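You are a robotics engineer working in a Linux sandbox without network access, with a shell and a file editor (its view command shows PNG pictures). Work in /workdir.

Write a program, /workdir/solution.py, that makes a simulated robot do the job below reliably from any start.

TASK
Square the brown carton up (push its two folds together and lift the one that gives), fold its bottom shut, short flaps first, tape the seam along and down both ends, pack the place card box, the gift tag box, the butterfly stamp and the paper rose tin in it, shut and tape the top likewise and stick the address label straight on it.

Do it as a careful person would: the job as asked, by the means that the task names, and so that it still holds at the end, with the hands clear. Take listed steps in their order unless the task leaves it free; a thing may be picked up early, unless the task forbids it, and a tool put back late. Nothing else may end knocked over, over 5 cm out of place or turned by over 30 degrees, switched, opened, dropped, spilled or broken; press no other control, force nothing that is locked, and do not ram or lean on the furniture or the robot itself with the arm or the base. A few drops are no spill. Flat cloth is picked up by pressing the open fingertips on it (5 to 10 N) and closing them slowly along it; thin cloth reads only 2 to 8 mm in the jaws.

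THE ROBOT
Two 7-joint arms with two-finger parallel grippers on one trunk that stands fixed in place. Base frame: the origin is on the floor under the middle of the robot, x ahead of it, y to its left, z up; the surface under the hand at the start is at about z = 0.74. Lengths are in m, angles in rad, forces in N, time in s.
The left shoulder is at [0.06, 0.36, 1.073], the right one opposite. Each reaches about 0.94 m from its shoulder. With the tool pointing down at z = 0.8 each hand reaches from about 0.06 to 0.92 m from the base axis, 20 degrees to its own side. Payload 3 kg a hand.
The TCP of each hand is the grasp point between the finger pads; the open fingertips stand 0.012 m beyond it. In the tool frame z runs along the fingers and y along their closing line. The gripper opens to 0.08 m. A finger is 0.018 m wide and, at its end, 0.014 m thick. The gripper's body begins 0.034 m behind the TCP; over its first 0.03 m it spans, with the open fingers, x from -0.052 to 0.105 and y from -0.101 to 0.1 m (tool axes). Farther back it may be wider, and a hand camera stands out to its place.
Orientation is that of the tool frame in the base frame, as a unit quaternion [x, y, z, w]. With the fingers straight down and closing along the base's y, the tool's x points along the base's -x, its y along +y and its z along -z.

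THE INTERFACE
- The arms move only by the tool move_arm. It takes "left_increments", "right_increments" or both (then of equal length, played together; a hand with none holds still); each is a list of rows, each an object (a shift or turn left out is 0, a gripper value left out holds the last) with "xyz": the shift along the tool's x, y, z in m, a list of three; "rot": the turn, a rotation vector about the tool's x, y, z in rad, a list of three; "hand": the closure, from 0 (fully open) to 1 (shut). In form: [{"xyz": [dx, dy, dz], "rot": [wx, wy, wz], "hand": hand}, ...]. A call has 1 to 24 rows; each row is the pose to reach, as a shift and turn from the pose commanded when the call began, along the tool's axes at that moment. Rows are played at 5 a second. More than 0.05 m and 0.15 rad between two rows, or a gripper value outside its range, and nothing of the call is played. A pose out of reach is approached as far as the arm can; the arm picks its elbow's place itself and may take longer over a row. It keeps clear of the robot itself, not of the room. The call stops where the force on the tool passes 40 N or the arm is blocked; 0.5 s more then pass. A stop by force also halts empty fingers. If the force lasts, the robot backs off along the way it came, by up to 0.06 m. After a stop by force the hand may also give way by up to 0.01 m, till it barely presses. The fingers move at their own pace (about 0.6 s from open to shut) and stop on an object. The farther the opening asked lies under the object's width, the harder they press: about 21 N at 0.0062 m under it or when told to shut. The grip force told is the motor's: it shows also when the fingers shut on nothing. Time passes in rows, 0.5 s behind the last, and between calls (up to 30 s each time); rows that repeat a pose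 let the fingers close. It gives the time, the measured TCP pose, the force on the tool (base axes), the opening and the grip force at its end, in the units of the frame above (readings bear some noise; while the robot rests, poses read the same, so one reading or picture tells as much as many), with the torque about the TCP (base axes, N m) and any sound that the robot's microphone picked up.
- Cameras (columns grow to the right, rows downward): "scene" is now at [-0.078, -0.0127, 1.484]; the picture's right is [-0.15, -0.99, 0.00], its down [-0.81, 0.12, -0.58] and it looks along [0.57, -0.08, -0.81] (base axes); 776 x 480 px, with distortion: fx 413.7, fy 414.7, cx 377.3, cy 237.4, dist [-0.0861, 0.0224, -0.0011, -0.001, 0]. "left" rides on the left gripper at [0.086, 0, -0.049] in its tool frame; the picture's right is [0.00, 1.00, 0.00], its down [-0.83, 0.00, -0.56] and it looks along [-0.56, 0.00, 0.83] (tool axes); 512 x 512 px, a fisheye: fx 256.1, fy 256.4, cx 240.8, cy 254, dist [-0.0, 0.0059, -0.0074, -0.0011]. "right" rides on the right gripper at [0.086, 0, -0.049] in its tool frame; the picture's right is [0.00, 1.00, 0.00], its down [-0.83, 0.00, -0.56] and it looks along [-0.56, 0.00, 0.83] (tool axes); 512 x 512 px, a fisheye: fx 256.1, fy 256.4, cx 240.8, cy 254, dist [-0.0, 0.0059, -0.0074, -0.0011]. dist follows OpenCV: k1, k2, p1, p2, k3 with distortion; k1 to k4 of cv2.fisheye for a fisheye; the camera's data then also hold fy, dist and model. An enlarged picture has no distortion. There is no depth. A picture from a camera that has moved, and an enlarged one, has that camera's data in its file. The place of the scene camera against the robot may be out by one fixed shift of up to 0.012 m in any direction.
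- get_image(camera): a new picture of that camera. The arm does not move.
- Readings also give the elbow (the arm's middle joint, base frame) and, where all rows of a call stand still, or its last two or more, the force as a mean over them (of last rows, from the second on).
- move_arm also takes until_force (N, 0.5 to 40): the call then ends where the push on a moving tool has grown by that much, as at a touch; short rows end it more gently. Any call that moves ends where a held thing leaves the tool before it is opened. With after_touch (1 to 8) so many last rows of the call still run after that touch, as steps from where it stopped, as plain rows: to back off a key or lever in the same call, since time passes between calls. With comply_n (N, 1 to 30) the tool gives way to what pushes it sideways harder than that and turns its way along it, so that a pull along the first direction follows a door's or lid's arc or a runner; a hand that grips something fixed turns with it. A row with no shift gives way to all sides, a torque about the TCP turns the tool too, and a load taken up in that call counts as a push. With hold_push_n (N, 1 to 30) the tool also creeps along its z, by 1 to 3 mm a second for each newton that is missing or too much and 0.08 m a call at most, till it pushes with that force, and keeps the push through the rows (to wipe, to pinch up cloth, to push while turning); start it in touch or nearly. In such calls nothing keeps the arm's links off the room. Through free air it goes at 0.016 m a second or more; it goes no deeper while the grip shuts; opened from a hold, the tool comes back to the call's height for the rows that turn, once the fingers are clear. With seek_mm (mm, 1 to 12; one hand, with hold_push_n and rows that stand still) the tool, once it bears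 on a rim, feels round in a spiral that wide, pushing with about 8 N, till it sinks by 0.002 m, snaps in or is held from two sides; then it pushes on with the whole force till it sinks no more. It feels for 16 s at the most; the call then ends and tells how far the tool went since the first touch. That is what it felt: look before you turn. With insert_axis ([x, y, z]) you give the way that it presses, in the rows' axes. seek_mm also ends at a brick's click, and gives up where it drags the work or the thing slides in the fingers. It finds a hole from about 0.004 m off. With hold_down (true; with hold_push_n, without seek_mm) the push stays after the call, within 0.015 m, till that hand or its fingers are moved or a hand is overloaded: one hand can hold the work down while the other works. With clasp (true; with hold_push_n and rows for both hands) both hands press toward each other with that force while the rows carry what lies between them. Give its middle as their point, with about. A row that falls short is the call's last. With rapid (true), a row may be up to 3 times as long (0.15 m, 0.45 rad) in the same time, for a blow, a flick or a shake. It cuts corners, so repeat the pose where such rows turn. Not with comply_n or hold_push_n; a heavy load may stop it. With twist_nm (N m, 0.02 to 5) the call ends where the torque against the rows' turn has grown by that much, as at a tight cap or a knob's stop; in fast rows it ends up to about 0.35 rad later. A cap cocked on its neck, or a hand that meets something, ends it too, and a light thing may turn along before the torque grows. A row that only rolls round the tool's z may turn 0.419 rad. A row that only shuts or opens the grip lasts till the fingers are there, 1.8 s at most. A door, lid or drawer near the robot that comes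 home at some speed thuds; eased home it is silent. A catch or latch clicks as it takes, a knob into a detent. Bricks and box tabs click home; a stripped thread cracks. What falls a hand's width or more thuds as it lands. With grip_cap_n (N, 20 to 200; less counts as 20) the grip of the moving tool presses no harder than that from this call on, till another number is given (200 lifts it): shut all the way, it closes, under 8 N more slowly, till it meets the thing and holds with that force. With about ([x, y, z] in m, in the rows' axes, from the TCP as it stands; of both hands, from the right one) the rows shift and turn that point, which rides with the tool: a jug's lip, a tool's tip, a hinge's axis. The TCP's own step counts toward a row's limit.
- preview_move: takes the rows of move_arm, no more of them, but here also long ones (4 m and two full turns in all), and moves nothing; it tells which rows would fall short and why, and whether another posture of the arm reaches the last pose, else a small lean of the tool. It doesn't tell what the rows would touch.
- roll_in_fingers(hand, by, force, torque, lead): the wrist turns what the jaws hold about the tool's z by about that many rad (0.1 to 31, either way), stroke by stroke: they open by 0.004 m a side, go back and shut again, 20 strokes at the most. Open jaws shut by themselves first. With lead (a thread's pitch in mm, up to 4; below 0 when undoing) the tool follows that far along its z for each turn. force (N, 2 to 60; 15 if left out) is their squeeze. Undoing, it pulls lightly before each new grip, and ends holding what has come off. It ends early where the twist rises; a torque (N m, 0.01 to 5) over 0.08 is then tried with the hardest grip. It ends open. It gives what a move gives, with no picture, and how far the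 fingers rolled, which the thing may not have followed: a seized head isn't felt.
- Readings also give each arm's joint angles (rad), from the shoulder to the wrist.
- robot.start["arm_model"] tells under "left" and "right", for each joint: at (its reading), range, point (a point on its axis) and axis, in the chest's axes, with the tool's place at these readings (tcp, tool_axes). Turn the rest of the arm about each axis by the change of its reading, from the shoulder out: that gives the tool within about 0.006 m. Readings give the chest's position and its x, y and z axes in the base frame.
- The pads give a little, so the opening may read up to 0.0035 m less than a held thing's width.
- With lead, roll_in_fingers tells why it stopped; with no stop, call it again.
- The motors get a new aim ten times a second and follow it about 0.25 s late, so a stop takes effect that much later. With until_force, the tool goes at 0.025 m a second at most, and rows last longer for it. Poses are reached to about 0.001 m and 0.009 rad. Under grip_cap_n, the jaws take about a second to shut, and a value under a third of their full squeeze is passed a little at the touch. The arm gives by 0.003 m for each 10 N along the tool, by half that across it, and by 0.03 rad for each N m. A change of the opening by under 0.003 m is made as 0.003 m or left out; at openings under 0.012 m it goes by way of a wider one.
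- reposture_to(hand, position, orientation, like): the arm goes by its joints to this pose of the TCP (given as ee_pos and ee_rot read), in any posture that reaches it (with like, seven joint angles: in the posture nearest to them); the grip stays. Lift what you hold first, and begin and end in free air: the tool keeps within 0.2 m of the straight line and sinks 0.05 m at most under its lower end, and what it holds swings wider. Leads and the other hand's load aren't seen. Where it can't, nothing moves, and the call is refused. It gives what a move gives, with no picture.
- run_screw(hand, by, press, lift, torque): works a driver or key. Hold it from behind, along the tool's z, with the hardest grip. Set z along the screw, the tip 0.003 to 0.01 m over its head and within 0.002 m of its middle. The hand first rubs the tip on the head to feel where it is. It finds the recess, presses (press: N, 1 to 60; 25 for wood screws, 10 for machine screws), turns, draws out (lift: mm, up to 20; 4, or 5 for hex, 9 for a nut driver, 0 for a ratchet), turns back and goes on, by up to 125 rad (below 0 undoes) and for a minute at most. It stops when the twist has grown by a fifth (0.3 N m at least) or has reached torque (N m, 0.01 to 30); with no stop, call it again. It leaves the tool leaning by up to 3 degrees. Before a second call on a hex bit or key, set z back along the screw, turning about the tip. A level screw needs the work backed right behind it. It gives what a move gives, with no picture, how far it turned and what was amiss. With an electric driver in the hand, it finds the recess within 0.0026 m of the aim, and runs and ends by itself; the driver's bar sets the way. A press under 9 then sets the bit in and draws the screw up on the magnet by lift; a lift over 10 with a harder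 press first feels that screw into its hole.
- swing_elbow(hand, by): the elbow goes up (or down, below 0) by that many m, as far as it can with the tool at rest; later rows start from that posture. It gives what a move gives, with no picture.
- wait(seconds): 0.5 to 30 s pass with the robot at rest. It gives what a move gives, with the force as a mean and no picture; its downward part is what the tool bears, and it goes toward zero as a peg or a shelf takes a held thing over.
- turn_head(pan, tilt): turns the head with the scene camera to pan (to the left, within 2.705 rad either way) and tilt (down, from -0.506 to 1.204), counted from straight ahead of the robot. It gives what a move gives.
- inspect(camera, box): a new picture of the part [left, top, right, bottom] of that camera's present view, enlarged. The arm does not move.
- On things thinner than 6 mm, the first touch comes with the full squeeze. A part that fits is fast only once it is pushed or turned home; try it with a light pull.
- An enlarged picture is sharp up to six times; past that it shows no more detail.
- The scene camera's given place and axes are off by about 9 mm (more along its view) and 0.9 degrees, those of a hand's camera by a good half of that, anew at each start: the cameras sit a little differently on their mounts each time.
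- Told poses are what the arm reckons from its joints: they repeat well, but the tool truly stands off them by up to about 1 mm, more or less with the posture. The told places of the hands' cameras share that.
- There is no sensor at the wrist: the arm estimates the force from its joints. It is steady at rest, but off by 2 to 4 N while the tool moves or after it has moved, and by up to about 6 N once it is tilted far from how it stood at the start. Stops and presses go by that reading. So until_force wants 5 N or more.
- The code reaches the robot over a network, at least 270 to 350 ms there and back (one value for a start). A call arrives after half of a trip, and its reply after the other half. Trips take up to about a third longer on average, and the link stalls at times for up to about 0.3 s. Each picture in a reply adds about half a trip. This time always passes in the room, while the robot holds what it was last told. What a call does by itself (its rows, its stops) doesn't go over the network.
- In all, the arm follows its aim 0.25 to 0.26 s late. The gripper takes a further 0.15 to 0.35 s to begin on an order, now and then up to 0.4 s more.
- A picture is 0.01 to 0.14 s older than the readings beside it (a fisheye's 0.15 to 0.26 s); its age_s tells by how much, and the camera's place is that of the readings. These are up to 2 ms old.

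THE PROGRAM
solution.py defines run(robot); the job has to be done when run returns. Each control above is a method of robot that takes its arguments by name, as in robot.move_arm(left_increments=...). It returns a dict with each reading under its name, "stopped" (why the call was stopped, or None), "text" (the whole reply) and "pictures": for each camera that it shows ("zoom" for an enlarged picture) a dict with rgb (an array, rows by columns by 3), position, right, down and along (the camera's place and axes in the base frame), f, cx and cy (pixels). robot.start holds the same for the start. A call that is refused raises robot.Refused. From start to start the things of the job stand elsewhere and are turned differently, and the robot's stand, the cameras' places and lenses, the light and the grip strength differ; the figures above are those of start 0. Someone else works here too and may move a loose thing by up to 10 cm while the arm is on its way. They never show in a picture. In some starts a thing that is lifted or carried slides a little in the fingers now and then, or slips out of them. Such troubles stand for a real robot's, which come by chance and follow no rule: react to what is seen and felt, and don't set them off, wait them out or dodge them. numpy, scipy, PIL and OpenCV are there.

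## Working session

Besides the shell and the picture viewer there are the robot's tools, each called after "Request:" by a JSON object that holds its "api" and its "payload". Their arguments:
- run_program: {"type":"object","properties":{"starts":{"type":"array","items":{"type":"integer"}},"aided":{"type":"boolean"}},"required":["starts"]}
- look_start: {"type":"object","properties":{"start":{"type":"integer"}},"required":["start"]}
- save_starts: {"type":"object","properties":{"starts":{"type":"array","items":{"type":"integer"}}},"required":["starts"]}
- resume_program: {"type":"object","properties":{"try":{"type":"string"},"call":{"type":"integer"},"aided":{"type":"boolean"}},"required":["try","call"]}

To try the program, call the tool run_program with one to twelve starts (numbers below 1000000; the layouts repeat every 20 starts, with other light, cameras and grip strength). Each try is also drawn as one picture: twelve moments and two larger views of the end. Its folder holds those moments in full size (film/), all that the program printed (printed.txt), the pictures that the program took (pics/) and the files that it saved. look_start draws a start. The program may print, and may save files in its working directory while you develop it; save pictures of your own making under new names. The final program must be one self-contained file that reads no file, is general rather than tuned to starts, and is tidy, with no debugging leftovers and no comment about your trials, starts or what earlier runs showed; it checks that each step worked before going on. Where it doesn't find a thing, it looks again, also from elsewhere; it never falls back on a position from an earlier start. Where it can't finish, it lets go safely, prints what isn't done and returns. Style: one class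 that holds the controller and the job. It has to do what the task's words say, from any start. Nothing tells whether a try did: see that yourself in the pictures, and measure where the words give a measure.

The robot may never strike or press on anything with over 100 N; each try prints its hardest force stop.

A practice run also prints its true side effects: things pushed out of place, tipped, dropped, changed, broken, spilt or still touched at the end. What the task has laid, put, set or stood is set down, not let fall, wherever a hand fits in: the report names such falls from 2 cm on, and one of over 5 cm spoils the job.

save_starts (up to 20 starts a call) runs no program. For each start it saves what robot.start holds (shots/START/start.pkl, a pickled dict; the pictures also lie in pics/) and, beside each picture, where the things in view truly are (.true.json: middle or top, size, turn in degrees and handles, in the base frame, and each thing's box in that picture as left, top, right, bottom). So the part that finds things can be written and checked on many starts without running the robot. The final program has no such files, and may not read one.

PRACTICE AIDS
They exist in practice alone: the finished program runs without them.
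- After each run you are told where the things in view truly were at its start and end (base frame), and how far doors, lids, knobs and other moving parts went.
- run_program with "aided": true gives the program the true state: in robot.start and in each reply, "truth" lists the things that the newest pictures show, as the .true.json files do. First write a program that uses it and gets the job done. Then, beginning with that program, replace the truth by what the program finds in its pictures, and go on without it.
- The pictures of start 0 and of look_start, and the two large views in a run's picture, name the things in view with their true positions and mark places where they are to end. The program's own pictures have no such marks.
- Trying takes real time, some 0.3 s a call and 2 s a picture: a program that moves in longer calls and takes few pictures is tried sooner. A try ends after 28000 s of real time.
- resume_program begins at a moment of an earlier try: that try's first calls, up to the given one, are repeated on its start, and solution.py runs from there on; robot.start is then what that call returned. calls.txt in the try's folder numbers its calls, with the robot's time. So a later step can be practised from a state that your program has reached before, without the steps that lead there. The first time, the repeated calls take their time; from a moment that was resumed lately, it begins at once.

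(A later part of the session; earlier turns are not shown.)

```bash
cd /workdir; cat src/22_find.py; cat src/90_run.py; cat src/25_room.py
```

```text
    def look(self, camera, near=None):
        """A picture with its camera's place put right; the scene camera's is enlarged if a place is given."""
        if near is None:
            picture = dict(self.call('get_image', camera=camera)['pictures'][camera])
        else:
            columns, rows = self.project(self.scene, near[:3] + 0.1 * Z)
            height, width = self.scene['rgb'].shape[:2]
            left, top = int(np.clip(columns - 150, 0, width - 300)), int(np.clip(rows - 110, 0, height - 220))
            box = [left, top, left + 300, top + 220]
            picture = dict(self.call('inspect', camera=camera, box=box)['pictures']['zoom'])
        shift, spin = self.mounts[camera]
        picture['position'] = picture['position'] + (self.pose(camera)[1].apply(shift) if camera in SIDE else shift)
        picture.update({axis: spin.apply(picture[axis]) for axis in AXES})
        if camera not in self.whites:
            self.whites[camera] = self.white_of(picture)
        picture['white'] = self.whites[camera]
        if camera == 'scene' and near is None:
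            self.scene = picture
        return picture

    def silhouette(self, picture, corners):
        """The outline that the carton shows in a picture if it has these corners."""
        place, rows = self.places['carton'], []
        eye = turn(Z, -place[3]).apply(picture['position'] - place[:3])
        pixels = np.float32(self.project(picture, spot(place, corners)).T)
        ring = corners[cv2.convexHull(pixels, returnPoints=False).ravel()]
        for start, end in zip(ring, np.roll(ring, -1, axis=0)):
            normal = unit(np.cross(end - start, start - eye))
            normal *= np.sign(normal @ (start - corners.mean(0)))
            count = int(np.linalg.norm(end - start) / 0.012)
            rows += [[*point, *normal, 0] for point in np.linspace(start, end, count + 2)[1:-1]]
        return 'brown', np.array(rows)

    def see(self, name, picture, reach=0.12, shown=1.0):
        """Finds a thing near where it was, else within reach of there. Tells whether it shows.

        shown is the share of it that is expected to be in view."""
        turned, least = SEARCH[name]
        looks = [self.silhouette(picture, shape) for shape in self.shapes] if name == 'carton' else [LOOKS[name]]

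        def near(place):
            return max((self.fit(picture, look, place, (0.015, 0.015, 0, min(turned, 8)), 0.005) for look in looks),
                       key=lambda fitted: fitted[1])

        place, score = near(self.places[name])
        if score < 0.65 or apart(place, self.places[name]) > 0.014:
            look = looks[len(looks) // 2]
            step = 0.005 + 0.045 * np.hypot(look[1][:, 0], look[1][:, 1]).max()
            other, better = near(self.fit(picture, look, self.places[name], (reach, reach, 0, turned), step)[0])
            if better > score + 0.03:
                place, score = other, better
        if score >= least * shown:
            self.places[name] = place
        return score >= least * shown

    def view(self, hand, name):
        """The step from which a hand's camera looks down on a thing."""
        middle = spot(self.places[name], LOOKS[name][1][:, :3].mean(0) if name in LOOKS else (0, 0, 0))
        return {hand: (np.array([max(middle[0] + 0.03, 0.42), middle[1], 0.94 if name in LOOKS else 1.1]), DOWN)}

    def find(self, name):
        """Finds a thing with the scene camera, and failing that with the hands drawn aside or from above."""
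        if self.see(name, self.look('scene', self.places[name])):
            return self.places[name]
        self.rest()
        if not self.see(name, self.look('scene'), 0.2):
            hand = 'left' if self.places[name][1] > 0.05 else 'right'
            self.move(shifted(self.view(hand, name), 0.12 * Z))
            shows = self.see(name, self.look(hand), 0.2)
            self.rest()
            if not shows:
                raise RuntimeError(f'the {name} is not to be seen')
        return self.places[name]

    def lie(self, picture, reach, step):
        """Finds the stray thing within reach, on the table or on the board. Tells which look fits, and how well."""
        fits = {name: self.fit(picture, LOOKS[name], self.places[self.stray],
                               (reach, reach, 0, 180 if self.stray == 'gun' else turned), step)
                for name, (turned, _) in SEARCH.items() if name.endswith(self.stray)}
        name = max(fits, key=lambda name: fits[name][1] + 0.15 * (name == 'gun'))  # its whole hub shows only then
        place = self.places[name] = self.places[self.stray] = fits[name][0]
        place[2] = TABLE + BULK['board'][0][4] * (self.on_board(place[None])[0] > 0)
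        return name, fits[name][1]

    def fallen_gun(self):
        """Finds the fallen gun and topples it if it stands on its roll. Tells which way up it lies."""
        for _ in range(4):
            name, _ = self.lie(self.look('scene'), 0.3, 0.012)
            if self.room(self.beads(LOOKS[name][1]), self.find(name)[None], ['table edge'])[0] < -0.15:
                raise RuntimeError('the gun has fallen off the table')
            if name != 'tipped gun':
                return name
            self.topple_gun()
        raise RuntimeError('the gun does not lie flat')

    def find_stray(self):
        """Finds what has slipped out of a hand and puts it right, so that it can be gripped again."""
        if self.stray == 'gun':
            self.right_gun(self.fallen_gun())
        elif self.shows_outside():
            self.lay_flat()
        elif self.room(UNDERFOOT, self.places[self.stray][None], ['open carton'])[0] < 0.01:
            del self.places[self.stray]  # it slipped over the carton and has dropped in
        else:
            raise RuntimeError(f'the {self.stray} is not to be seen')
        self.stray = None

    def calibrate_hand(self, hand, earlier):
        """Finds how a hand's camera sits on its mount from the open fingers' pads, which stay dark in two pictures."""
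        picture, (point, attitude) = self.look(hand), self.pose(hand)
        picture['rgb'] = np.maximum(picture['rgb'], earlier['rgb'])
        picture.update({axis: attitude.inv().apply(picture[axis]) for axis in AXES},
                       position=attitude.inv().apply(picture['position'] - point))
        place, score = self.fit(picture, LOOKS['finger pads'], np.zeros(4), (0.014, 0.011, 0.014, 0), 0.001)
        if score < 0.6:
            raise RuntimeError(f'the {hand} finger pads do not show')
        self.mounts[hand] = (self.mounts[hand][0] - place[:3], Rotation.identity())

    def calibrate_scene(self, names):
        """Shifts and turns the scene camera until it shows these things where the hands' cameras found them."""
        picture, true, shown = self.look('scene'), [], []
        for name in names:
            place, score = self.fit(picture, LOOKS[name], self.places[name], (0.04, 0.04, 0, 3), 0.005)
            if score >= SEARCH[name][1]:
                points = LOOKS[name][1][::4, :3] if name not in GOODS else [(0, 0, GOODS[name][2])] * 3
                true.append(spot(self.places[name], points))
                shown.append(self.project(picture, spot(place, points)))

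        def misses(mount):
            moved = {**picture, **{axis: Rotation.from_rotvec(mount[3:]).apply(picture[axis]) for axis in AXES},
                     'position': picture['position'] + mount[:3]}
            return np.append(self.project(moved, np.vstack(true)) - np.hstack(shown), mount / 0.012)

        mount = least_squares(misses, np.zeros(6), x_scale=0.01, loss='soft_l1').x
        self.mounts['scene'] = (mount[:3], Rotation.from_rotvec(mount[3:]))

    def sweep(self):
        """Finds all things in one picture of the scene, each where it belongs beside the flat carton."""
        picture, missing = self.look('scene'), []
        self.places['flat carton'] = np.array([0.5, 0.1, TABLE, 0])
        for name, beside, offset, reach in (
                ('flat carton', 'flat carton', (0, 0, 0), 0.3), ('gun', 'flat carton', (-0.05, -0.38, 0), 0.2),
                ('feeder', 'flat carton', (0, -0.56, 0), 0.22), ('board', 'flat carton', (0.07, 0.33, 0), 0.2),
                ('leaflet', 'flat carton', (0.24, -0.05, 0), 0.16), ('table edge', 'flat carton', (-0.17, 0, 0), 0.1),
                *((name, 'board', (0, 0, 0.006), 0.2) for name in GOODS)):
            self.places[name] = np.append(self.places[beside][:3] + offset, 0)
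            if not self.see(name, picture, reach):
                missing.append(name)
        self.places['label'] = max((self.fit(picture, LOOKS['label'], self.places['feeder'] + (0, 0, 0, quarter),
                                             (0.02, 0.02, 0, 12), 0.005) for quarter in (-90, 0, 90)),
                                   key=lambda found: found[1])[0]
        return missing

    def survey(self):
        """Finds all things from afar, measures them from close by and calibrates the cameras."""
        self.call('turn_head', pan=0.0, tilt=0.95)
        self.rest()
        missing = self.sweep()
        for name in missing:
            self.find(name)
        earlier = {hand: self.look(hand) for hand in SIDE}
        views = {**self.view('left', 'board'), **self.view('right', 'gun')}
        self.move({hand: (np.append(point[:2], 1.08), DOWN) for hand, (point, _) in views.items()}, views, gap=0.08)
        measured = []
        for hand, names in (('left', ('board', *GOODS)), ('right', ('gun', 'label'))):
            self.calibrate_hand(hand, earlier[hand])
            picture = self.look(hand)
            measured += [name for name in names if self.see(name, picture, 0.12)]
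        self.move(shifted(views, 0.1 * Z), self.view('right', 'flat carton'))
        if self.see('flat carton', self.look('right')):
            measured.append('flat carton')
        self.rest()
        self.calibrate_scene(measured)
        picture = self.look('scene')
        for name in set(self.places) - set(measured):
            self.see(name, picture, 0.04)
        self.places['feeder'] = self.places['label']
        beyond = (0.6, self.places['feeder'][1] - 0.42, TABLE, 0)
        self.wall = self.fit(picture, LOOKS['wall'], beyond, (0, 0.13, 0, 2), 0.005)[0][1]
        self.gun_home = self.gun_left = self.places['gun']

    # ------------------------------------------------------------------ the job

    def steps(self):
        """What is to be done, each step with its actions. An action that fails can be begun again."""
        return [('find the things', self.survey),
                ('square the carton up', self.make_room, self.square_up),
                ('stand it bottom up', self.stand_up),
                ('fold the bottom shut', lambda: self.fold_flaps(BOTTOM_UP, 0)),
                ('tape the bottom', *self.taping(BOTTOM_UP)),
                ('turn the carton over', self.lay_down, self.set_upright),
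                ('spread the top flaps', self.spread_flaps),
                *((f'pack the {name}', lambda name=name: self.pack(name)) for name in GOODS),
                ('fold the top shut', lambda: self.fold_flaps(UPRIGHT, SPREAD)),
                ('tape the top', *self.taping(UPRIGHT), self.tidy_gun),
                ('stick the label on', self.lay_label, self.smooth_label)]

    def let_go(self):
        """Puts back what the hands carry, lets go of all else and takes them away."""
        for hand in SIDE:
            name = self.held.get(hand)
            if name == 'gun':
                self.shift([hand], 0.06 * Z - 0.06 * heading(self.places['carton'][3] + 90), pace=0.01)
                self.put_gun_down()
            elif name == 'wedged gun':
                self.ground_gun()
            elif name in GOODS:
                self.put_back(name)
            elif name != 'flaps':
                gap = 0 if name == 'label' else min(self.gap(hand) + 0.015, 0.08)
                self.shift([hand], 0.02 * Z, pace=0.005, gap=gap, roughly=True)
        if self.held.get('left') == 'flaps':
            self.release_flaps()
        self.rest()

    def put_label_back(self, hand):
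        place = within(self.places['feeder'], (0.02, 0, 0, 0))
        self.make_way(hand)
        self.hover(place, self.laying(hand)[0], 0.02, None)
        self.play(place, *self.laying(hand), pace=0.005)
        self.release_label(hand, place)
        self.rest()

    def attempt(self, action):
        self.jams = []
        for _ in range(3):
            try:
                if self.stray:
                    self.find_stray()
                action()
                return True
            except RuntimeError as trouble:
                if not self.recover(trouble):
                    break
        return False

    def recover(self, trouble):
        print(f'Trouble: {trouble}.')
        for _ in range(3):
            try:
                self.let_go()
                return True
            except RuntimeError as error:
                print(f'Trouble in letting go: {error}.')
        return False

    def run(self):
        steps = self.steps()
        while steps and all(self.attempt(action) for action in steps[0][1:]):
            steps.pop(0)
        for hand in [hand for hand, name in self.held.items() if name == 'label']:
            self.attempt(lambda: self.put_label_back(hand))
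        print('Not done: ' + ', '.join(step[0] for step in steps) + '.' if steps else 'The job is done.')


def run(robot):
    CartonPacker(robot).run()
    # ------------------------------------------------------------------ finding room

    @staticmethod
    def swept(steps, balls=HAND):
        """The balls that the hands fill in these steps."""
        return np.vstack([np.c_[point + attitude.apply(balls[:, :3]), balls[:, 3]]
                          for step in steps for point, attitude in step.values()])

    @staticmethod
    def beads(outline):
        return np.c_[outline[:, :3], np.zeros(len(outline))]

    def around_carton(self):
        return (BULK.keys() & self.places.keys()) - {'flat carton', 'carton', 'site', 'table edge'}

    def clearance(self, balls, places, there, blocks):
        """How far balls that are put at each of the places stay from blocks: 0.03 at most, below 0 if they overlap."""
        if len(places) > BATCH:
            return np.concatenate([self.clearance(balls, places[first:first + BATCH], there, blocks)
                                   for first in range(0, len(places), BATCH)])
        least = np.full(len(places), 0.03)
        origins = (places[:, 0] - there[0] + 1j * (places[:, 1] - there[1])) * np.exp(-1j * np.radians(there[3]))
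        spins = np.exp(1j * np.radians(places[:, 3] - there[3]))
        for x0, x1, y0, y1, height in blocks:
            over = np.maximum(places[0, 2] + balls[:, 2] - there[2] - height, 0)
            low = over - balls[:, 3] < 0.03
            if low.any():
                points = origins[:, None] + spins[:, None] * (balls[low, 0] + 1j * balls[low, 1])
                x, y = np.maximum(x0 - points.real, points.real - x1), np.maximum(y0 - points.imag, points.imag - y1)
                outside = np.sqrt(np.maximum(x, 0) ** 2 + np.maximum(y, 0) ** 2 + over[low] ** 2)
                away = np.where(outside > 0, outside, np.maximum(x, y))
                least = np.minimum(least, (away - balls[low, 3]).min(1))
        return least

    def room(self, balls, places, names):
        """How far balls of a thing's frame stay from the named things, with that thing at each of the places."""
        return np.min([self.clearance(balls, places, self.places[name.replace('open ', '')], BULK[name])
                       for name in names], axis=0)

    def room_to_grip(self, step, opening, places, names):
        """The room that the hand has to take a step with its fingers that far open."""
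        fingertips = [(x, y * (opening / 2 + 0.007), 0.005, 0.007) for x in (-0.004, 0.004) for y in (-1, 1)]
        return self.room(self.swept([step, backed(step, 0.04)], np.vstack([HAND, fingertips])), places, names)

    def on_board(self, places):
        """How far the places are in from the board's edge."""
        return -self.room(UNDERFOOT, places, ['board'])

    def room_left(self, name, places, balls):
        """How far balls of the base frame stay from a thing if that is put at each of the places."""
        origins = -np.exp(-1j * np.radians(places[:, 3])) * (places[:, 0] + 1j * places[:, 1])
        return self.clearance(balls, np.c_[origins.real, origins.imag, -places[:, 2:]], np.zeros(4), BULK[name])

    def room_to_slide(self, outline, start, places, names):
        """The room that an outline has at each of the places, and on its straight way there."""
        return np.min([self.room(self.beads(outline), start + share * (places - start), names) + leeway
                       for share, leeway in ((0.33, 0.008), (0.67, 0.008), (1, 0.002))], axis=0)

    @staticmethod
    def cramp(steps, places, least):
        """By how much a wrist comes nearer to its shoulder than least, if the hands take the steps at each place."""
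        origins, spins = places[:, 0] + 1j * places[:, 1], np.exp(1j * np.radians(places[:, 3]))
        spans = [np.abs(origins + spins * complex(*(point + attitude.apply(WRIST))[:2])
                        - complex(SHOULDER[0], SIDE[hand] * SHOULDER[1]))
                 for step in steps for hand, (point, attitude) in step.items()]
        return np.maximum(least - np.min(spans, axis=0), 0)

    @staticmethod
    def roomiest(places, room, strain):
        """The place with the most room for the least strain. The last few millimetres of room count most."""
        return places[np.argmax(np.minimum(room, 0.02) + 4 * np.minimum(room - 0.008, 0) - strain)]

    @staticmethod
    def grid(place, x, y, yaw):
        """All places that lie off a place by one of the offsets each in x, y and yaw."""
        return place + np.stack(np.meshgrid(x, y, 0, yaw), -1).reshape(-1, 4)
```

```bash
cd /workdir; cat src/10_move.py; cat src/30_poses.py
```

```text
class CartonPacker:
    def __init__(self, robot):
        self.robot = robot
        self.state = dict(robot.start)
        self.arms = robot.start['arm_model']
        self.aim = {hand: self.pose(hand) for hand in SIDE}
        self.places = {}
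        self.whites = {}
        self.mounts = {camera: (np.zeros(3), Rotation.identity()) for camera in ('scene', *SIDE)}
        self.opened = False  # whether the flat carton has been bent open
        self.shapes = []  # those that the carton may have by now
        self.outsets = {hand: self.joints(hand) for hand in SIDE}  # the postures in which the last steps began
        self.jams = []  # outsets from which a hand fell short in the present action
        self.held = {}  # what each hand carries or holds down
        self.stray = None  # what has slipped out of a hand and is not found yet
        self.scene = None
        self.wall = None  # the y at which the table ends at the wall on the right
        self.gun_home = self.gun_left = None  # where the gun belongs, and where the hand last left it
        self.lowering = None  # the steps that lay the gun down when it hangs from the hand

    # ------------------------------------------------------------------ moving

    def call(self, control, **arguments):
        try:
            reply = getattr(self.robot, control)(**arguments)
        except self.robot.Refused as refusal:
            raise RuntimeError(f'{control} was refused: {refusal}') from refusal
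        self.state.update(reply)
        return reply

    def pose(self, hand):
        return np.array(self.state[f'{hand}_ee_pos']), Rotation.from_quat(self.state[f'{hand}_ee_rot'])

    def force(self, hand):
        return np.array(self.state[f'{hand}_force'])

    def gap(self, hand):
        return self.state[f'{hand}_finger_gap']

    def joints(self, hand):
        return np.array([self.state[f'{hand}_joint angles']])

    def arrived(self, hand):
        """Whether the hand is at its aim, allowing for how far the arm gives under load."""
        (point, attitude), (aim, aimed) = self.pose(hand), self.aim[hand]
        return (np.linalg.norm(point - aim) < 0.006 + np.linalg.norm(self.force(hand)) / 2200
                and (attitude.inv() * aimed).magnitude() < 0.08)

    def increments(self, hands, steps, **closure):
        """Steps as the robot takes them: from the present aim and along the tool's axes."""
        rows = {}
        for hand in hands:
            origin, back = self.aim[hand][0], self.aim[hand][1].inv()
            rows[f'{hand}_increments'] = [
                {'xyz': back.apply(step[hand][0] - origin).tolist(), 'rot': (back * step[hand][1]).as_rotvec().tolist(),
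                 **closure} for step in steps if hand in step]
        return rows

    def move(self, *steps, pace=0.045, gap=None, dwell=0, roughly=False, **options):
        """Goes through the steps in straight lines, pace m a row.

        Returns False if until_force ended it or if, going roughly, a hand fell short."""
        hands = [hand for hand in SIDE if any(hand in step for step in steps)]
        rows = rows_through({hand: self.aim[hand] for hand in hands}, steps, pace)
        rows += rows[-1:] * dwell
        closure = {} if gap is None else {'hand': 1 - gap / 0.08}
        for first in range(0, len(rows), 24):
            batch = rows[first:first + 24]
            stopped = self.call('move_arm', **self.increments(hands, batch, **closure), **options)['stopped'] or ''
            self.aim.update(batch[-1])
            short = [hand for hand in hands if not self.arrived(hand)]
            if stopped or short:
                self.aim.update({hand: self.pose(hand) for hand in SIDE if hand in hands or f'{hand} hand' in stopped})
            self.check_loads(stopped)
            if 'left the tool' in stopped:  # it was only brushed, not carried
                row = int(re.search(r'row (\d+)', stopped)[1])
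                return self.move(*rows[first + row - 1:], pace=pace, gap=gap, roughly=roughly, **options)
            if 'until_force' in options if stopped else short and roughly:
                return False
            if stopped or short:
                self.jams += [(hand, self.outsets[hand]) for hand in short]
                raise RuntimeError(stopped or f'the {short[0]} hand fell short of its pose')
        return True

    def check_loads(self, stopped):
        """Raises if the gun or one of the goods has slipped in or out of a hand, and notes where that was."""
        widths = {'gun': HANDLE, **{name: size[1] for name, size in GOODS.items()}}
        for hand, name in list(self.held.items()):
            gone = 'left the tool' in stopped and f'{hand} hand' in stopped
            if name == 'gun' and self.gap(hand) > HANDLE + 0.006:
                self.held[hand] = 'wedged gun'
                raise RuntimeError('the gun has slipped askew in the fingers')
            if name in widths and (gone or self.gap(hand) < widths[name] - 0.008):
                self.lose(hand, name)
                raise RuntimeError(f'the {name} slipped out of the {hand} hand')

    def lose(self, hand, name):
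        del self.held[hand]
        self.stray, self.lowering = name, None
        self.places[name] = np.append(self.pose(hand)[0][:2], (TABLE, 0))

    def shift(self, hands, by, **options):
        return self.move(shifted({hand: self.aim[hand] for hand in hands}, by), **options)

    def grip(self, hand, gap, **options):
        self.move({hand: self.aim[hand]}, gap=gap, dwell=3, **options)

    def press(self, hand, direction, force, most):
        """Goes on along a direction until the hand is pushed back with that force or the work gives way.

        Tells how far it went."""
        free, gone, given = self.force(hand), 0.0, 0.0
        while (missing := force - (free - self.force(hand)) @ direction) > 0 and given < 0.0025:
            if gone > most:
                raise RuntimeError(f'the {hand} hand found nothing to press on')
            stride = np.clip(missing / 2200, 0.0008, 0.003)
            self.shift([hand], stride * direction)
            gone, given = gone + stride, given + stride * (missing < force / 2)
        return gone

    def repose(self, hand, pose, like):
        """Goes through free air by the joints, into the posture nearest to the given one. Tells whether it can."""
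        try:
            reply = self.robot.reposture_to(hand=hand, position=pose[0].tolist(),
                                            orientation=pose[1].as_quat().tolist(), like=list(like))
        except self.robot.Refused:
            return False
        self.state.update(reply)
        self.aim[hand] = self.pose(hand)
        self.check_loads(reply['stopped'] or '')
        if reply['stopped']:
            raise RuntimeError(reply['stopped'])
        return True

    def repose_by_halves(self, hand, pose, like):
        """Goes into a posture by way of the one halfway there, unless the tool sinks or swings far for that."""
        halfway, ends = (self.joints(hand) + like) / 2, np.array([self.aim[hand][0], pose[0]])
        _, _, (point,), attitude = self.chain(hand, halfway)
        return (point[2] > ends[:, 2].min() - 0.02 and np.linalg.norm(point - ends.mean(0)) < 0.25
                and self.repose(hand, (point, attitude[0]), halfway[0]) and self.repose(hand, pose, like))

    def chain(self, hand, joints):
        """For rows of joint angles: a point on each joint's axis, the axes, the TCP and the tool's attitude."""
        arm, spin, shift, points, axes = self.arms[hand], np.eye(3), np.array(self.state['chest position']), [], []
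        for point, axis, angles in zip(arm['point'], arm['axis'], (joints - arm['at']).T):
            points.append(shift + spin @ point)
            axes.append(spin @ unit(axis))
            spin = spin @ Rotation.from_rotvec(np.outer(angles, unit(axis))).as_matrix()
            shift = points[-1] - spin @ point
        return points, axes, shift + spin @ arm['tcp'], Rotation.from_matrix(spin @ np.transpose(arm['tool_axes']))

    def toward(self, hand, joints, pose):
        """Brings rows of joint angles nearer to a pose by the least change, as the robot does.

        Also tells what leeway each had: at the joints' limits, to keep the elbow up and out of view, to keep the
        arm off the wall on its right, between the bulges of its forearm and its shoulder, and, for taping, to keep
        the shoulder from turning over."""
        (points, axes, tcp, attitude), side = self.chain(hand, joints), SIDE[hand]
        miss = np.c_[pose[0] - tcp, (pose[1] * attitude.inv()).as_rotvec()]
        slopes = np.stack([np.hstack(np.broadcast_arrays(np.cross(axis, tcp - point), axis))
                           for point, axis in zip(points, axes)], 1)
        change = (slopes @ np.linalg.solve(slopes.swapaxes(1, 2) @ slopes + 1e-4 * np.eye(6), miss[..., None]))[..., 0]
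        (low, high), elbow = np.transpose(self.arms[hand]['range']), points[3]
        forearm = points[5] + axes[4] * ((elbow - points[5]) * axes[4]).sum(1, keepdims=True)
        bulges = np.min([np.linalg.norm(points[5] - side * 0.09 * axes[5] - points[1] + out * axes[1], axis=1)
                         for out in (-0.075, 0.075)], axis=0)
        leeway = np.c_[joints - low, high - joints, 3 * (side * elbow[:, 1] - 0.15), 3 * (elbow[:, 2] - 1),
                       6 * (np.minimum(elbow[:, 1] - 0.015, forearm[:, 1]) - self.wall - 0.01), 6 * (bulges - 0.13),
                       joints[:, 1] + (0.6 if self.held.get('left') == 'flaps' else 9),
                       1 - 20 * np.linalg.norm(miss, axis=1)]
        return joints + change / np.maximum(np.abs(change).max(1, keepdims=True) / 0.5, 1), leeway

    def strain(self, hand, joints, pose, steps):
        """How near the arm comes to its limits on its way from a pose through the steps, for each posture to start in.

        Each limit that it reaches counts as 1; those that it passes count more, and so does a jam from that posture.
        As the arm may swing its elbow a little otherwise, the postures on either side count too."""
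        jammed = sum(np.abs(joints - outset).max(1) < 0.5 for other, outset in self.jams if other == hand)
        least, joints = np.inf, np.vstack([joints + swing * np.eye(7)[2] for swing in (-0.2, 0, 0.2)])
        for row in rows_through({hand: pose}, steps):
            joints, leeway = self.toward(hand, self.toward(hand, joints, row[hand])[0], row[hand])
            least = np.minimum(least, leeway)
        strain = (np.exp(-np.maximum(least, 0) / LEEWAY) - np.minimum(least, 0) / LEEWAY).sum(1)
        return np.average(np.minimum(strain, 12).reshape(3, -1), axis=0, weights=(1, 4, 1)) + 2 * jammed

    def prepare(self, hand, pose, steps, most=np.inf):
        """Goes to a pose in another posture if the arm has too little leeway to take the steps from there as it is.

        No joint turns by more than most for that."""
        self.outsets[hand] = self.joints(hand)
        as_it_is = self.strain(hand, self.joints(hand), self.aim[hand], [{hand: pose}, *steps])[0]
        if as_it_is < 0.2:
            return
        low, high = np.clip(np.transpose(self.arms[hand]['range']), self.joints(hand) - most, self.joints(hand) + most)
        postures = np.random.default_rng(0).uniform(low, high, (400, 7))
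        for _ in range(25):
            postures, leeway = self.toward(hand, np.clip(postures, low, high), pose)
        postures = postures[(leeway.min(1) > 0) & (leeway[:, -1] > 0.9)]
        if not len(postures):
            return
        strain = self.strain(hand, postures, pose, [{hand: pose}, *steps])
        strain += 0.02 * np.abs(postures - self.joints(hand)).sum(1) + (postures[:, 1] < -0.6)  # shoulder turned over
        better = []
        while strain.min() < as_it_is - 0.05:
            better.append(postures[strain.argmin()])
            strain[np.abs(postures - better[-1]).max(1) < 0.5] = np.inf
        if (any(self.repose(hand, pose, posture) for posture in better)
                or as_it_is > 2.5 and any(self.repose_by_halves(hand, pose, posture) for posture in better)):
            self.outsets[hand] = self.joints(hand)

    def carry(self, hand, *steps):
        """Takes a load through the steps, if need be with the elbow swung or from higher up in another posture."""
        self.prepare(hand, self.aim[hand], steps, most=0.8)
        if self.strain(hand, self.joints(hand), self.aim[hand], steps)[0] > 2.5:
            self.rise([hand], 1.15)
            self.prepare(hand, overhead(steps[0], 1.15)[hand], steps)
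        self.move(steps[0], *steps)

    def rise(self, hands, height=1.05):
        low = {hand: self.aim[hand] for hand in hands if self.aim[hand][0][2] < height - 0.005}
        if low and not self.move(overhead(low, height), roughly=True):
            if min(self.aim[hand][0][2] for hand in low) < height - 0.06:
                raise RuntimeError('a hand cannot be raised')

    def rest(self, hands=tuple(SIDE)):
        """Takes the hands that hold at most the label up and aside, out of the scene camera's view of the work."""
        hands = [hand for hand in hands if self.held.get(hand) in (None, 'label')]
        if not hands:
            return
        homes = {hand: (np.array([0.6, 0.4 * SIDE[hand], 1.08]), DOWN) for hand in hands}
        raised = overhead({hand: self.aim[hand] for hand in hands}, 1.08)
        parted = {hand: (point + SIDE[hand] * np.clip(0.25 - SIDE[hand] * point[1], 0, 0.1) * Y, attitude)
                  for hand, (point, attitude) in raised.items()}
        self.move(raised, raised, parted, roughly=True)
        for hand in hands:
            if self.aim[hand][0][2] < 1.0:
                self.move(overhead({hand: self.aim[hand]}, 1.08), roughly=True)
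            far = np.abs(self.joints(hand) - AT_REST).max() > 0.6
            if far and not self.repose(hand, homes[hand], AT_REST):
                self.move({hand: (homes[hand][0], self.aim[hand][1])}, roughly=True)
                if not self.repose(hand, homes[hand], AT_REST):
                    self.repose_by_halves(hand, homes[hand], AT_REST)
        self.move(homes)

    # ------------------------------------------------------------------ steps, in the frame of the thing worked on

    @staticmethod
    def inward(hand, point, tilt, roll=0):
        """The fingertips' edge at a point, the fingers tilted from straight down toward the other hand."""
        side = SIDE[hand]
        return bring(TIP_EDGE, point, turn(Y, roll) * turn(X, -side * tilt) * frame(-Z, -side * Y))

    def on_flat(self, height):
        """Both hands on top of the flat carton."""
        return {'left': self.inward('left', (0.035, 0.09, height - 0.0045), 0),
                'right': self.inward('right', (0.035, -0.225, height), 0)}

    def at_folds(self, angle, squeeze, right_tilt=8, left_angle=0, left_tilt=8, shift=0):
        """The fingertips in the two folds, the right one raised by an angle round the crease between them."""
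        crease = np.array([0, shift - 0.11, 0.0037])
        return {'left': self.inward('left', crease + turn(X, left_angle).apply(Y) * (0.22 - squeeze), left_tilt),
                'right': self.inward('right', crease - turn(X, -angle).apply(Y) * (0.15 - squeeze), right_tilt)}

    def raising(self, gape=2):
        """The steps that open a flat carton which already gapes by an angle."""
        return [self.at_folds(*row) for row in (
            (gape, -0.009), (gape, 0.009), (gape + 4, 0.009), (gape + 10, 0.007), (gape / 2 + 19, 0.004), (30, 0.002),
            (40, 0.0015, 20, 3, 30, -0.01), (52, 0.0015, 19, 6, 48, -0.025), (65, 0.0015, 12, 8, 58, -0.04),
            (78, 0.002, 6, 9, 63, -0.05), (92, 0.0035, 0, 9, 65, -0.05))]

    def overbending(self):
        bending = [(angle, np.interp(angle, (106, 127), (0.0035, 0.002)), -3)
                   for angle in (99, 106, 113, 120, 127, 133)]
        easing = [(angle, (angle - 100) * 4e-5, 0) for angle in (125, 115, 105, 95, 84)]
        return [{'right': self.at_folds(*row, shift=-0.05)['right']} for row in bending + easing]

    def squaring(self):
        """The steps that need room beside the flat carton."""
        return self.raising() + [shifted(self.clasp(STAND_UP, 0, 0.02), y * Y) for y in (-0.055, -0.085)]

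    def clasp(self, hold, angle, gap, lift=0.0):
        """Both hands at the end walls of a carton that has rolled by an angle and is lifted off the table."""
        (x0, x1, z0, z1), (x, z), roll = hold
        spin = turn(Y, angle)
        height = lift - spin.apply([(a, 0, b) for a in (x0, x1) for b in (z0, z1)])[:, 2].min()
        point = spin.apply((x, 0, z)) + height * Z
        return {hand: self.inward(hand, point + side * (END + gap) * Y, 83, roll + angle)
                for hand, side in SIDE.items()}

    @staticmethod
    def at_short_flaps(hinge, angle, radius, tilt, face=1):
        """The inner finger of each open hand on the outer (1) or inner (-1) face of a short flap."""
        step = {}
        for hand, side in SIDE.items():
            attitude = turn(X, -side * tilt) * DOWN
            along, normal = turn(X, side * angle).apply([Z, side * face * Y])
            rim = min((TIP - side * y * Y for y in (0.04, 0.054)), key=lambda part: attitude.apply(part) @ normal)
            middle = TIP - side * 0.047 * Y
            lead = 0.003 + attitude.apply(middle - rim) @ normal
            step[hand] = bring(middle, (0, side * 0.11, hinge) + radius * along + lead * normal, attitude)
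        return step

    @staticmethod
    def at_long_flaps(hinge, angle, radius, tilt, face=1):
        """The left hand on the far long flap and the right hand on the near one."""
        step = {}
        for hand, side in SIDE.items():
            along, normal = turn(Y, -side * angle).apply([Z, side * face * X])
            lead = 0.003 + 0.0088 * abs(np.cos(np.radians(angle + tilt)))
            step[hand] = bring(TIP, (side * 0.076, 0, hinge + 0.004) + radius * along + lead * normal,
                               turn(Y, side * tilt) * DOWN)
        return step

    @staticmethod
    def beside_long_flaps(hinge, spread):
        """The fingers just outside the edges of the long flaps, which lean out by an angle."""
        reach = 0.101 + 0.076 * np.sin(np.radians(spread))
        return {hand: bring(TIP, (side * reach, 0, hinge + 0.043), turn(Y, side * (15 - spread / 3)) * DOWN)
                for hand, side in SIDE.items()}

    @staticmethod
    def at_corners(diagonal, height, gap):
        """Two opposite corners of the carton, each between the half-open fingers of a hand."""
        step = {}
        for hand, side in SIDE.items():
            corner, out = side * np.array([diagonal * FLANK, END, 0]), side * unit((diagonal, 1, 0))
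            step[hand] = bring(TIP, corner + (gap - 0.0162) * out + height * Z, frame(-Z, out))
        return step

    @staticmethod
    def on_seam(top):
        return {'left': bring(0 * TIP, (0, 0.07, top), turn(X, -25) * frame(-Z, Y))}

    @staticmethod
    def at_gun(tilt, point):
        """The right hand on the gun's handle, its camera toward the nose."""
        return {'right': (np.array(point, float), turn(Y, -tilt) * frame(-Z, X))}

    @staticmethod
    def on_handle():
        """The right hand on the top of the gun's handle, where it passes over the label feeder, leaning forward."""
        return {'right': (np.array([0.043, 0, 0.0475]), turn(Y, 15) * DOWN)}

    @staticmethod
    def at_butt(facing, angle=0):
        """The right hand on the butt of a gun raised about its nose, the camera toward that (1) or away (-1)."""
        lean = np.interp(angle, (0, 40), (0 if facing > 0 else -18, HANG))
        return {'right': (NOSE + turn(Y, angle).apply(BUTT - NOSE), turn(Y, -lean) * frame(-Z, facing * X))}

    @staticmethod
    def hanging(facing, lean):
        """The right hand high over the gun's place, the gun hanging from it by its butt."""
        return {'right': (BUTT + (0.1, 0, 0.36), turn(Y, -lean) * frame(-Z, facing * X))}

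    @staticmethod
    def at_goods(name):
        """The left hand across a thing, pitched so that its camera stays above the carton's wall."""
        pitch, along, _, _ = STOWAGE[name]
        return {'left': (np.array([along, 0, GOODS[name][2] - 0.003]), turn(Y, -pitch) * frame(-Z, X))}

    @staticmethod
    def on_top(hand, point, yaw, tilt):
        """The shut fingertips on a point, the hand leaning toward its camera by an angle."""
        return {hand: bring(TIP + np.sign(tilt) * (TIP_EDGE - TIP), point, turn(Z, yaw) * DOWN * turn(Y, -tilt))}

    @staticmethod
    def at_label(hand, along, height):
        """The fingertips over the label's middle line, slanting so that they close across its faces.

        The hand comes in askew, which keeps its wrist off the right shoulder."""
        attitude = turn(Y, 55) * turn(Z, -30) * frame(X, -Y)
        return {hand: bring(TIP - 0.007 * X, (along, 0, FEEDER + height), attitude)}

    @staticmethod
    def on_label(hand, along, height, tilt=0):
        """The fingertips on the label's middle line, the hand leaning out over its free end."""
        return {hand: bring(TIP, (along, 0, FEEDER + height), turn(Y, tilt) * frame(-Z, X))}

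    def with_roller(self, along, height, lean):
        """The right hand with the gun's roller over the seam, at a distance right of the middle."""
        gun = turn(X, lean) * Rotation.from_matrix(np.c_[-Z, Y, X])
        point, attitude = self.at_gun(*GUN_HELD)['right']
        return {'right': ((0, -along, height) + gun.apply(point - ROLLER), gun * attitude)}
```

```bash
cd /workdir; cat tools/build.py; cat dev/x47.py; echo ------; cat dev/x41.py; echo -----; cat dev/x48.py; cat tools/off.py; cat dev/probe.py
```

```text
"""build.py final | build.py FIRST LAST [-v names] [-r run] [-x extra.py]"""
import sys,glob,base64,pickle,zlib
src=''.join(open(f).read() for f in sorted(glob.glob('/workdir/src/*.py'))); a=sys.argv[1:]
if a[0]!='final':
    opt=lambda k: a[a.index(k)+1] if k in a else None
    first,last=int(a[0]),int(a[1]); saved=None
    if opt('-r'):
        d=glob.glob('/workdir/runs/%s*'%opt('-r'))[0]; f=glob.glob(d+'/**/state_%s.pkl'%(opt('-s') or first),recursive=True)[0]; st=pickle.load(open(f,'rb'))
        import numpy as np
        st[0].setdefault('arms',pickle.load(open(d+'/joints.pkl','rb'))[1] if glob.glob(d+'/joints.pkl') else pickle.load(open('/workdir/shots/0/start.pkl','rb'))['arm_model'])
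        if st[0].get('scene'): st[0]['scene']['rgb']=np.zeros((*st[0]['scene']['rgb'].shape[:2],0),np.uint8)
        saved=base64.b64encode(pickle.dumps(st)).decode(); print('resume',d.split('/')[-1],'call',st[1])
    src+='\nFIRST,LAST,VERBOSE,SAVED=%r\n'%((first,last,(opt('-v') or '').split(','),saved),)+open('/workdir/dev/harness.py').read()
    src+=open(opt('-x')).read() if opt('-x') else '\ndef EXTRA(s): pass\n'
open('/workdir/solution.py','w').write(src); compile(src,'solution.py','exec')

def EXTRA(s):
    s.held = {'left': 'flaps', 'right': 'gun'}
    s.places['carton'] = np.array([0.55, 0.2395, 0.74, -15.0]); s.places['site'] = np.array([0.54, 0.2, 0.74, -15.0])
    s.shapes = standing(BOTTOM_UP, 42) + standing(BOTTOM_UP, 90); s.opened = True
    Dev.calls = 292
    try:
        s.check_loads('')
    except RuntimeError as e:
        print(s.recover(e))
    s.look('scene'); print('gun', s.truth['red parcel tape gun'], s.stray)
    print(s.attempt(lambda: s.tape_half(BOTTOM_UP)))
    s.look('scene'); print('gun', s.truth['red parcel tape gun'], s.gun_home)
------

def EXTRA(s):
    rng = np.random.default_rng(int(abs(s.places['gun'][0]) * 1e6))
    def tell(tag):
        s.look('scene'); t = s.truth['red parcel tape gun']
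        print(tag, '#%d' % Dev.calls, np.round(t['centre'], 3), 'h', np.round(t['handles'][0], 3), 'yaw', t['yaw'], 'tilt', t['tilt'], t['foot_top_z'])
    fallen = s.fallen_gun; right = s.right_gun; topple = s.topple_gun
    def r2(name): print('RIGHT', name, s.places[name], s.err(name)); right(name)
    def t2(): print('TOPPLE', s.places['tipped gun']); topple()
    s.right_gun, s.topple_gun = r2, t2
    for n in range(4):
        s.hold_shut(BOTTOM_UP)
        goal = placed(s.places['carton'], s.with_roller(0.17, BOTTOM_UP + LID + 0.08, 45))
        step = s.at_gun(*GUN_HELD)
        for _ in range(6):
            s.slide_gun(lambda: s.gun_stand([step], 'site', 'carton'))
            if s.grasp_gun(step, [s.over_gun(s.places['gun'], goal), goal]): break
        s.held['right'], s.gun_left = 'gun', s.places['gun']
        try:
            s.shift(['right'], 0.04 * Z, pace=0.008)
            rows = rows_through({'right': s.aim['right']}, [s.over_gun(s.places['gun'], goal), goal])
            k = rng.integers(len(rows) // 2, len(rows) - 1)
            inc = s.increments(['right'], rows[:k + 3])
            for r in inc['right_increments'][max(k - 2, 0):]: r['hand'] = 0.62
            s.call('move_arm', **inc); s.aim['right'] = s.pose('right')
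            print('DROP', n, 'row', k, 'of', len(rows), s.aim['right'][0])
            s.grip('right', 0)
            s.call('wait', seconds=1); s.grip('right', 0)
        except RuntimeError as e:
            s.recover(e)
        s.dump('d%d' % n)
        ok = s.attempt(lambda: None)
        tell('AFTER %s' % ok)
        if not ok or s.truth['red parcel tape gun']['tilt'] > 5: break
        s.rest()
-----

def EXTRA(s):
    fetch = s.fetch; count = [0]; rng = np.random.default_rng(int(abs(s.places['gun'][0]) * 1e6))
    def displaced(mid):
        count[0] += 1; fr = traceback.extract_stack()[-2].name
        if (fr, mid) not in done:
            done.add((fr, mid)); site = s.places['site']
            for _ in range(30):
                off = site + (rng.uniform(-0.04, 0.03), rng.uniform(-0.05, 0.05), 0, rng.uniform(-20, 20))
                hold = ((0, 0, -mid, 0), (0, HINGE), 0); things = s.around_carton()
                if apart(off, site) > 0.035 and s.room(s.swept([s.clasp(hold, 0, 0.02)]), off[None], things)[0] > 0.005 and s.room(s.beads(block(-0.08, 0.08, -0.118, 0.118, 0)), off[None], [*things, 'table edge'])[0] > 0.005: break
            else: off = site
            s.places['site'] = off
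            try: fetch(mid)
            finally: s.places['site'] = site
            s.look('scene'); print('#%d OFF' % Dev.calls, fr, np.round((s.places['carton'] - site)[[0, 1, 3]] * (1e3, 1e3, 1)), s.err('carton'), s.folds())
        n = Dev.calls; fetch(mid)
        if Dev.calls > n or apart(s.places['carton'], s.places['site']) > 0.012:
            s.look('scene'); print('#%d FETCHED' % Dev.calls, fr, np.round((s.places['carton'] - s.places['site'])[[0, 1, 3]] * (1e3, 1e3, 1)), s.err('carton'), s.folds())
    done = set(); s.fetch = displaced
    for k, (what, *actions) in list(enumerate(s.steps()))[1:]:
        if not all(s.attempt(a) for a in actions): raise RuntimeError('gave up: ' + what)
        print('== %d %s: call %d t %.0f' % (k + 1, what, Dev.calls, s.state['time_s']))
import sys,glob,json,pickle,time
from PIL import Image
exec(''.join(open(f).read() for f in sorted(glob.glob('/workdir/src/*.py'))))
np.set_printoptions(precision=3,suppress=True,linewidth=200)
def packer(run,stage):
    s=CartonPacker.__new__(CartonPacker); s.held={}; s.shapes=[]; s.dir=glob.glob('/workdir/runs/%s*'%run)[0]
    d,_,s.truth=pickle.load(open(s.dir+'/state_%s.pkl'%stage,'rb')); s.__dict__.update(d); return s
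def picture(s,name,camera='scene',attitude=None):
    f=glob.glob(s.dir+'/pics/%s*.png'%name)[0]; p=json.load(open(f[:-4]+'.json')); p={k:np.array(v) if isinstance(v,list) else v for k,v in p.items()}
    p['rgb']=np.array(Image.open(f).convert('RGB')); shift,spin=s.mounts[camera]
    if camera!='scene':
        M=np.c_[p['right'],p['down'],p['along']]@np.linalg.inv(np.array([[0,1,0],[-.83,0,-.56],[-.56,0,.83]]).T); shift=M@shift; p['attitude']=Rotation.from_matrix(M)
    p['position']=p['position']+shift; p.update({a:spin.apply(p[a]) for a in AXES}); p['white']=s.whites[camera]; return p
def draw(s,p,pts,im=None,col=(0,255,0)):
    im=p['rgb'].copy() if im is None else im
    for c,r in s.project(p,pts).T: cv2.circle(im,(int(round(c)),int(round(r))),1,col,-1)
    return im
def save(ims,cols=2,sc=1):
    ims=[cv2.resize(i,None,fx=sc,fy=sc,interpolation=cv2.INTER_AREA) for i in ims]; h=max(i.shape[0] for i in ims); w=max(i.shape[1] for i in ims)
    M=np.zeros((h*-(-len(ims)//cols),w*cols,3),np.uint8)
    for k,i in enumerate(ims): M[k//cols*h:k//cols*h+i.shape[0],k%cols*w:k%cols*w+i.shape[1]]=i
    Image.fromarray(M).save('/tmp/m.png')
def fk(arms,h,q):
    arm=arms[h]; spin,shift,pts=np.eye(3),np.array([0,0,1.073]),[]
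    for point,axis,a in zip(arm['point'],arm['axis'],np.array(q)-arm['at']):
        pts.append(shift+spin@point); spin=spin@Rotation.from_rotvec(a*unit(axis)).as_matrix(); shift=pts[-1]-spin@point
    return shift+spin@arm['tcp'],Rotation.from_matrix(spin@np.transpose(arm['tool_axes'])),np.array(pts)
import numpy as np
np.set_printoptions(precision=3, suppress=True, linewidth=200)
def run(robot):
    s = robot.start
    print('stopped', s.get('stopped'))
    for h in ('left', 'right'):
        print(h, *[np.round(s[h + k], 3) for k in ('_ee_pos', '_ee_rot', '_force', '_ft_torque', '_finger_gap', '_joint angles')])
    seen = {}
    for c in ('scene', 'right', 'left'):
        for t in robot.get_image(camera=c).get('truth') or []:
            seen[t['name']] = t
    for n, t in seen.items():
        if 'gun' in n or n in ('brown carton', 'brown carton back wall', 'carton leaflet'):
            print(n, t['centre'], t.get('yaw'), t.get('tilt'), t.get('handles'))
```

```bash
cd /workdir; cat src/20_see.py; ls runs/145_start356 runs/145_start358; ls runs/145_start356/pics | tail -40 | tr '\n' ' '; cat runs/145_start356/printed.txt; sed -n 470,540p runs/145_start356/calls.txt | cut -c1-150
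```

```text
    # ------------------------------------------------------------------ seeing

    @staticmethod
    def project(picture, points):
        """Columns and rows at which points of the base frame show."""
        rays = points - picture['position']
        x, y, z = (rays @ picture[axis] for axis in AXES)
        k = picture.get('dist')
        if picture.get('model') == 'fisheye':
            r = np.hypot(x, y) + 1e-9
            t = np.arctan2(r, z)
            t2 = t * t
            gain = t * (1 + t2 * (k[0] + t2 * (k[1] + t2 * (k[2] + t2 * k[3])))) / r
            x, y = x * gain, y * gain
        else:
            x, y = x / np.maximum(z, 1e-3), y / np.maximum(z, 1e-3)
            if k is not None:
                r2 = np.minimum(x * x + y * y, 2.0)
                gain = 1 + r2 * (k[0] + r2 * (k[1] + r2 * k[4]))
                x, y = (x * gain + 2 * k[2] * x * y + k[3] * (r2 + 2 * x * x),
                        y * gain + k[2] * (r2 + 2 * y * y) + 2 * k[3] * x * y)
        return np.array([picture['cx'] + picture['f'] * x, picture['cy'] + picture.get('fy', picture['f']) * y])

    def sample(self, picture, image, points):
        columns, rows = self.project(picture, points)
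        return map_coordinates(image, [rows, columns], order=1, mode='nearest')

    def white_of(self, picture):
        """The colour that the table has in this picture."""
        grid = np.array([[x, y, TABLE] for x in np.arange(0.35, 0.85, 0.01) for y in np.arange(-0.7, 0.7, 0.01)])
        columns, rows = np.round(self.project(picture, grid)).astype(int)
        height, width = picture['rgb'].shape[:2]
        seen = (columns >= 0) & (columns < width) & (rows >= 0) & (rows < height)
        pixels = picture['rgb'][rows[seen], columns[seen]].astype(np.float32)
        pixels = pixels[(pixels.max(1) < 252) & (pixels.min(1) > 0.72 * pixels.max(1))]
        return np.median(pixels[pixels.sum(1) >= np.median(pixels.sum(1))], axis=0)

    @staticmethod
    def layer(picture, colour):
        """An image that rises by about 1 across the border of a patch of that colour, or of those colours."""
        rgb = cv2.GaussianBlur(picture['rgb'].astype(np.float32), (0, 0), 0.7) / picture['white']
        value = rgb.mean(2)
        if colour in ('light', 'dark'):
            light = np.log(value + 0.25) / 0.6
            return cv2.morphologyEx(light, cv2.MORPH_CLOSE, np.ones((5, 5))) if colour == 'light' else -light
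        red, green, blue = np.moveaxis(rgb, 2, 0)
        chroma = (red - (green + blue) / 2 + 0.866j * (green - blue)) / (value + 0.1)
        tints = [chroma * np.exp(-1j * np.radians(hue)) / full for hue, full in map(HUES.get, colour.split())]
        return np.clip(np.max([tint.real - 1.6 * np.abs(tint.imag) for tint in tints], axis=0), 0, 1)

    def fit(self, picture, look, place, span, step=0.008):
        """Moves an outline within span of a place, in ever finer steps, to where it borders its colour best.

        Returns that place and the share of the outline that the picture bears out."""
        parts = [(colour, self.layer(picture, colour), rows) for colour, rows in zip(look[::2], look[1::2])]
        outline, rim = np.vstack(look[1::2]), self.places.get('table edge')
        place, span = np.array(place, float), np.array(span, float)
        radius = np.hypot(outline[:, 0], outline[:, 1]).max()
        pixel = np.linalg.norm(place[:3] + outline[:, :3].mean(0) - picture['position']) / picture['f']
        slack = max(min(step, 0.005), pixel)

        def rises(colour, image, rows, places, depth):
            spin = np.exp(1j * np.radians(places[:, 3:]))
            points = (rows[:, 0] + 1j * rows[:, 1]) * spin + places[:, :1] + 1j * places[:, 1:2]
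            normals = (rows[:, 3] + 1j * rows[:, 4]) * spin
            facing = ((complex(*picture['position'][:2]) - points) / normals).real > 0
            points = np.dstack([points.real, points.imag, rows[:, 2] - facing * rows[:, 6] + places[:, 2:3]])
            normals = depth * np.dstack([normals.real, normals.imag, rows[:, 5] + 0 * normals.real])
            rise = self.sample(picture, image, points - normals) - self.sample(picture, image, points + normals)
            if 'brown' in colour and rim is not None:  # the table's front is brown as well
                rise *= (points + normals - rim[:3]) @ heading(rim[3]) > 0.002
            return np.clip(rise, -1, 1)

        def scores(places, depth):
            return np.hstack([rises(*part, places, depth) for part in parts]).mean(1)

        while step > 0.0002:
            steps = np.array([step, step, step, np.degrees(step / radius)])
            axes = [np.arange(-n, n + 1) * s for n, s in zip(np.ceil(span / steps - 1e-6), steps)]
            places = place + np.stack(np.meshgrid(*axes), -1).reshape(-1, 4)
            batches = np.array_split(places, len(places) // BATCH + 1)
            depths = {max(0.8 * step, pixel), max(0.8 * step, slack)}
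            totals = np.concatenate([sum(scores(batch, depth) for depth in depths) for batch in batches])
            place = places[totals.argmax()]
            span, step = np.where(span > 0, 1.5 * steps, 0), step / 2
        return place, scores(place[None], max(0.003, 2 * pixel))[0]

runs/145_start356:
calls.txt
film
film.png
pics
printed.txt
solution.py

runs/145_start358:
calls.txt
film
film.png
pics
printed.txt
solution.py
519_zoom.json 519_zoom.png 522_zoom.json 522_zoom.png 525_right.json 525_right.png 528_right.json 528_right.png 539_scene.json 539_scene.png 540_zoom.json 540_zoom.png 543_right.json 543_right.png 554_scene.json 554_scene.png 555_zoom.json 555_zoom.png 558_right.json 558_right.png 568_scene.json 568_scene.png 569_zoom.json 569_zoom.png 572_right.json 572_right.png 582_scene.json 582_scene.png 583_zoom.json 583_zoom.png 586_right.json 586_right.png 597_scene.json 597_scene.png 598_zoom.json 598_zoom.png 601_scene.json 601_scene.png 603_right.json 603_right.png Trouble: the gun slipped out of the right hand.
Trouble: the gift tag box slipped out of the left hand.
Trouble: the gun slipped out of the right hand.
Trouble: stopped in row 5 (right hand): the force on the tool passed its limit at 40 N (the readings are from after the stop); the commanded pose is now the measured one.
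Trouble: the gun is not to be seen.
Not done: tape the top, stick the label on.
470 1060.8 s move_arm
471 1062.5 s move_arm
472 1062.9 s get_image
473 1064.3 s move_arm
474 1066.8 s move_arm
475 1067.1 s get_image
476 1069.5 s move_arm
477 1071.7 s move_arm
478 1074.2 s move_arm
479 1076.1 s move_arm
480 1078.2 s move_arm
481 1080.7 s move_arm
482 1083.7 s reposture_to
483 1088.2 s reposture_to
484 1089.3 s move_arm
485 1089.7 s get_image
486 1094.8 s inspect
487 1098.0 s reposture_to
488 1100.0 s move_arm
489 1100.3 s get_image
490 1105.0 s move_arm
491 1106.2 s move_arm
492 1107.3 s move_arm
493 1108.3 s move_arm
494 1110.2 s move_arm
495 1112.1 s move_arm
496 1114.0 s move_arm
497 1116.7 s move_arm
498 1119.0 s reposture_to
499 1120.1 s move_arm
500 1120.5 s get_image
501 1125.8 s inspect
502 1135.0 s reposture_to
503 1137.0 s move_arm
504 1137.3 s get_image
505 1142.1 s move_arm
506 1143.2 s move_arm
507 1144.2 s move_arm
508 1145.3 s move_arm
509 1149.3 s move_arm
510 1150.9 s move_arm
511 1153.2 s move_arm
512 1161.9 s reposture_to
513 1162.9 s move_arm
514 1163.3 s get_image
515 1168.2 s inspect
516 1173.5 s reposture_to
517 1175.5 s move_arm
518 1175.9 s get_image
519 1180.6 s move_arm
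520 1181.7 s move_arm
521 1182.8 s move_arm
522 1183.9 s move_arm
523 1187.8 s move_arm
524 1189.5 s move_arm
525 1191.7 s move_arm
526 1196.4 s reposture_to
527 1197.5 s move_arm
528 1197.9 s get_image
529 1203.2 s inspect
530 1208.7 s reposture_to
531 1210.6 s move_arm
532 1210.9 s get_image
533 1215.7 s move_arm
534 1216.8 s move_arm
535 1218.0 s move_arm
536 1219.0 s move_arm
537 1220.2 s move_arm
538 1224.1 s move_arm
539 1225.8 s move_arm
540 1228.1 s move_arm
```

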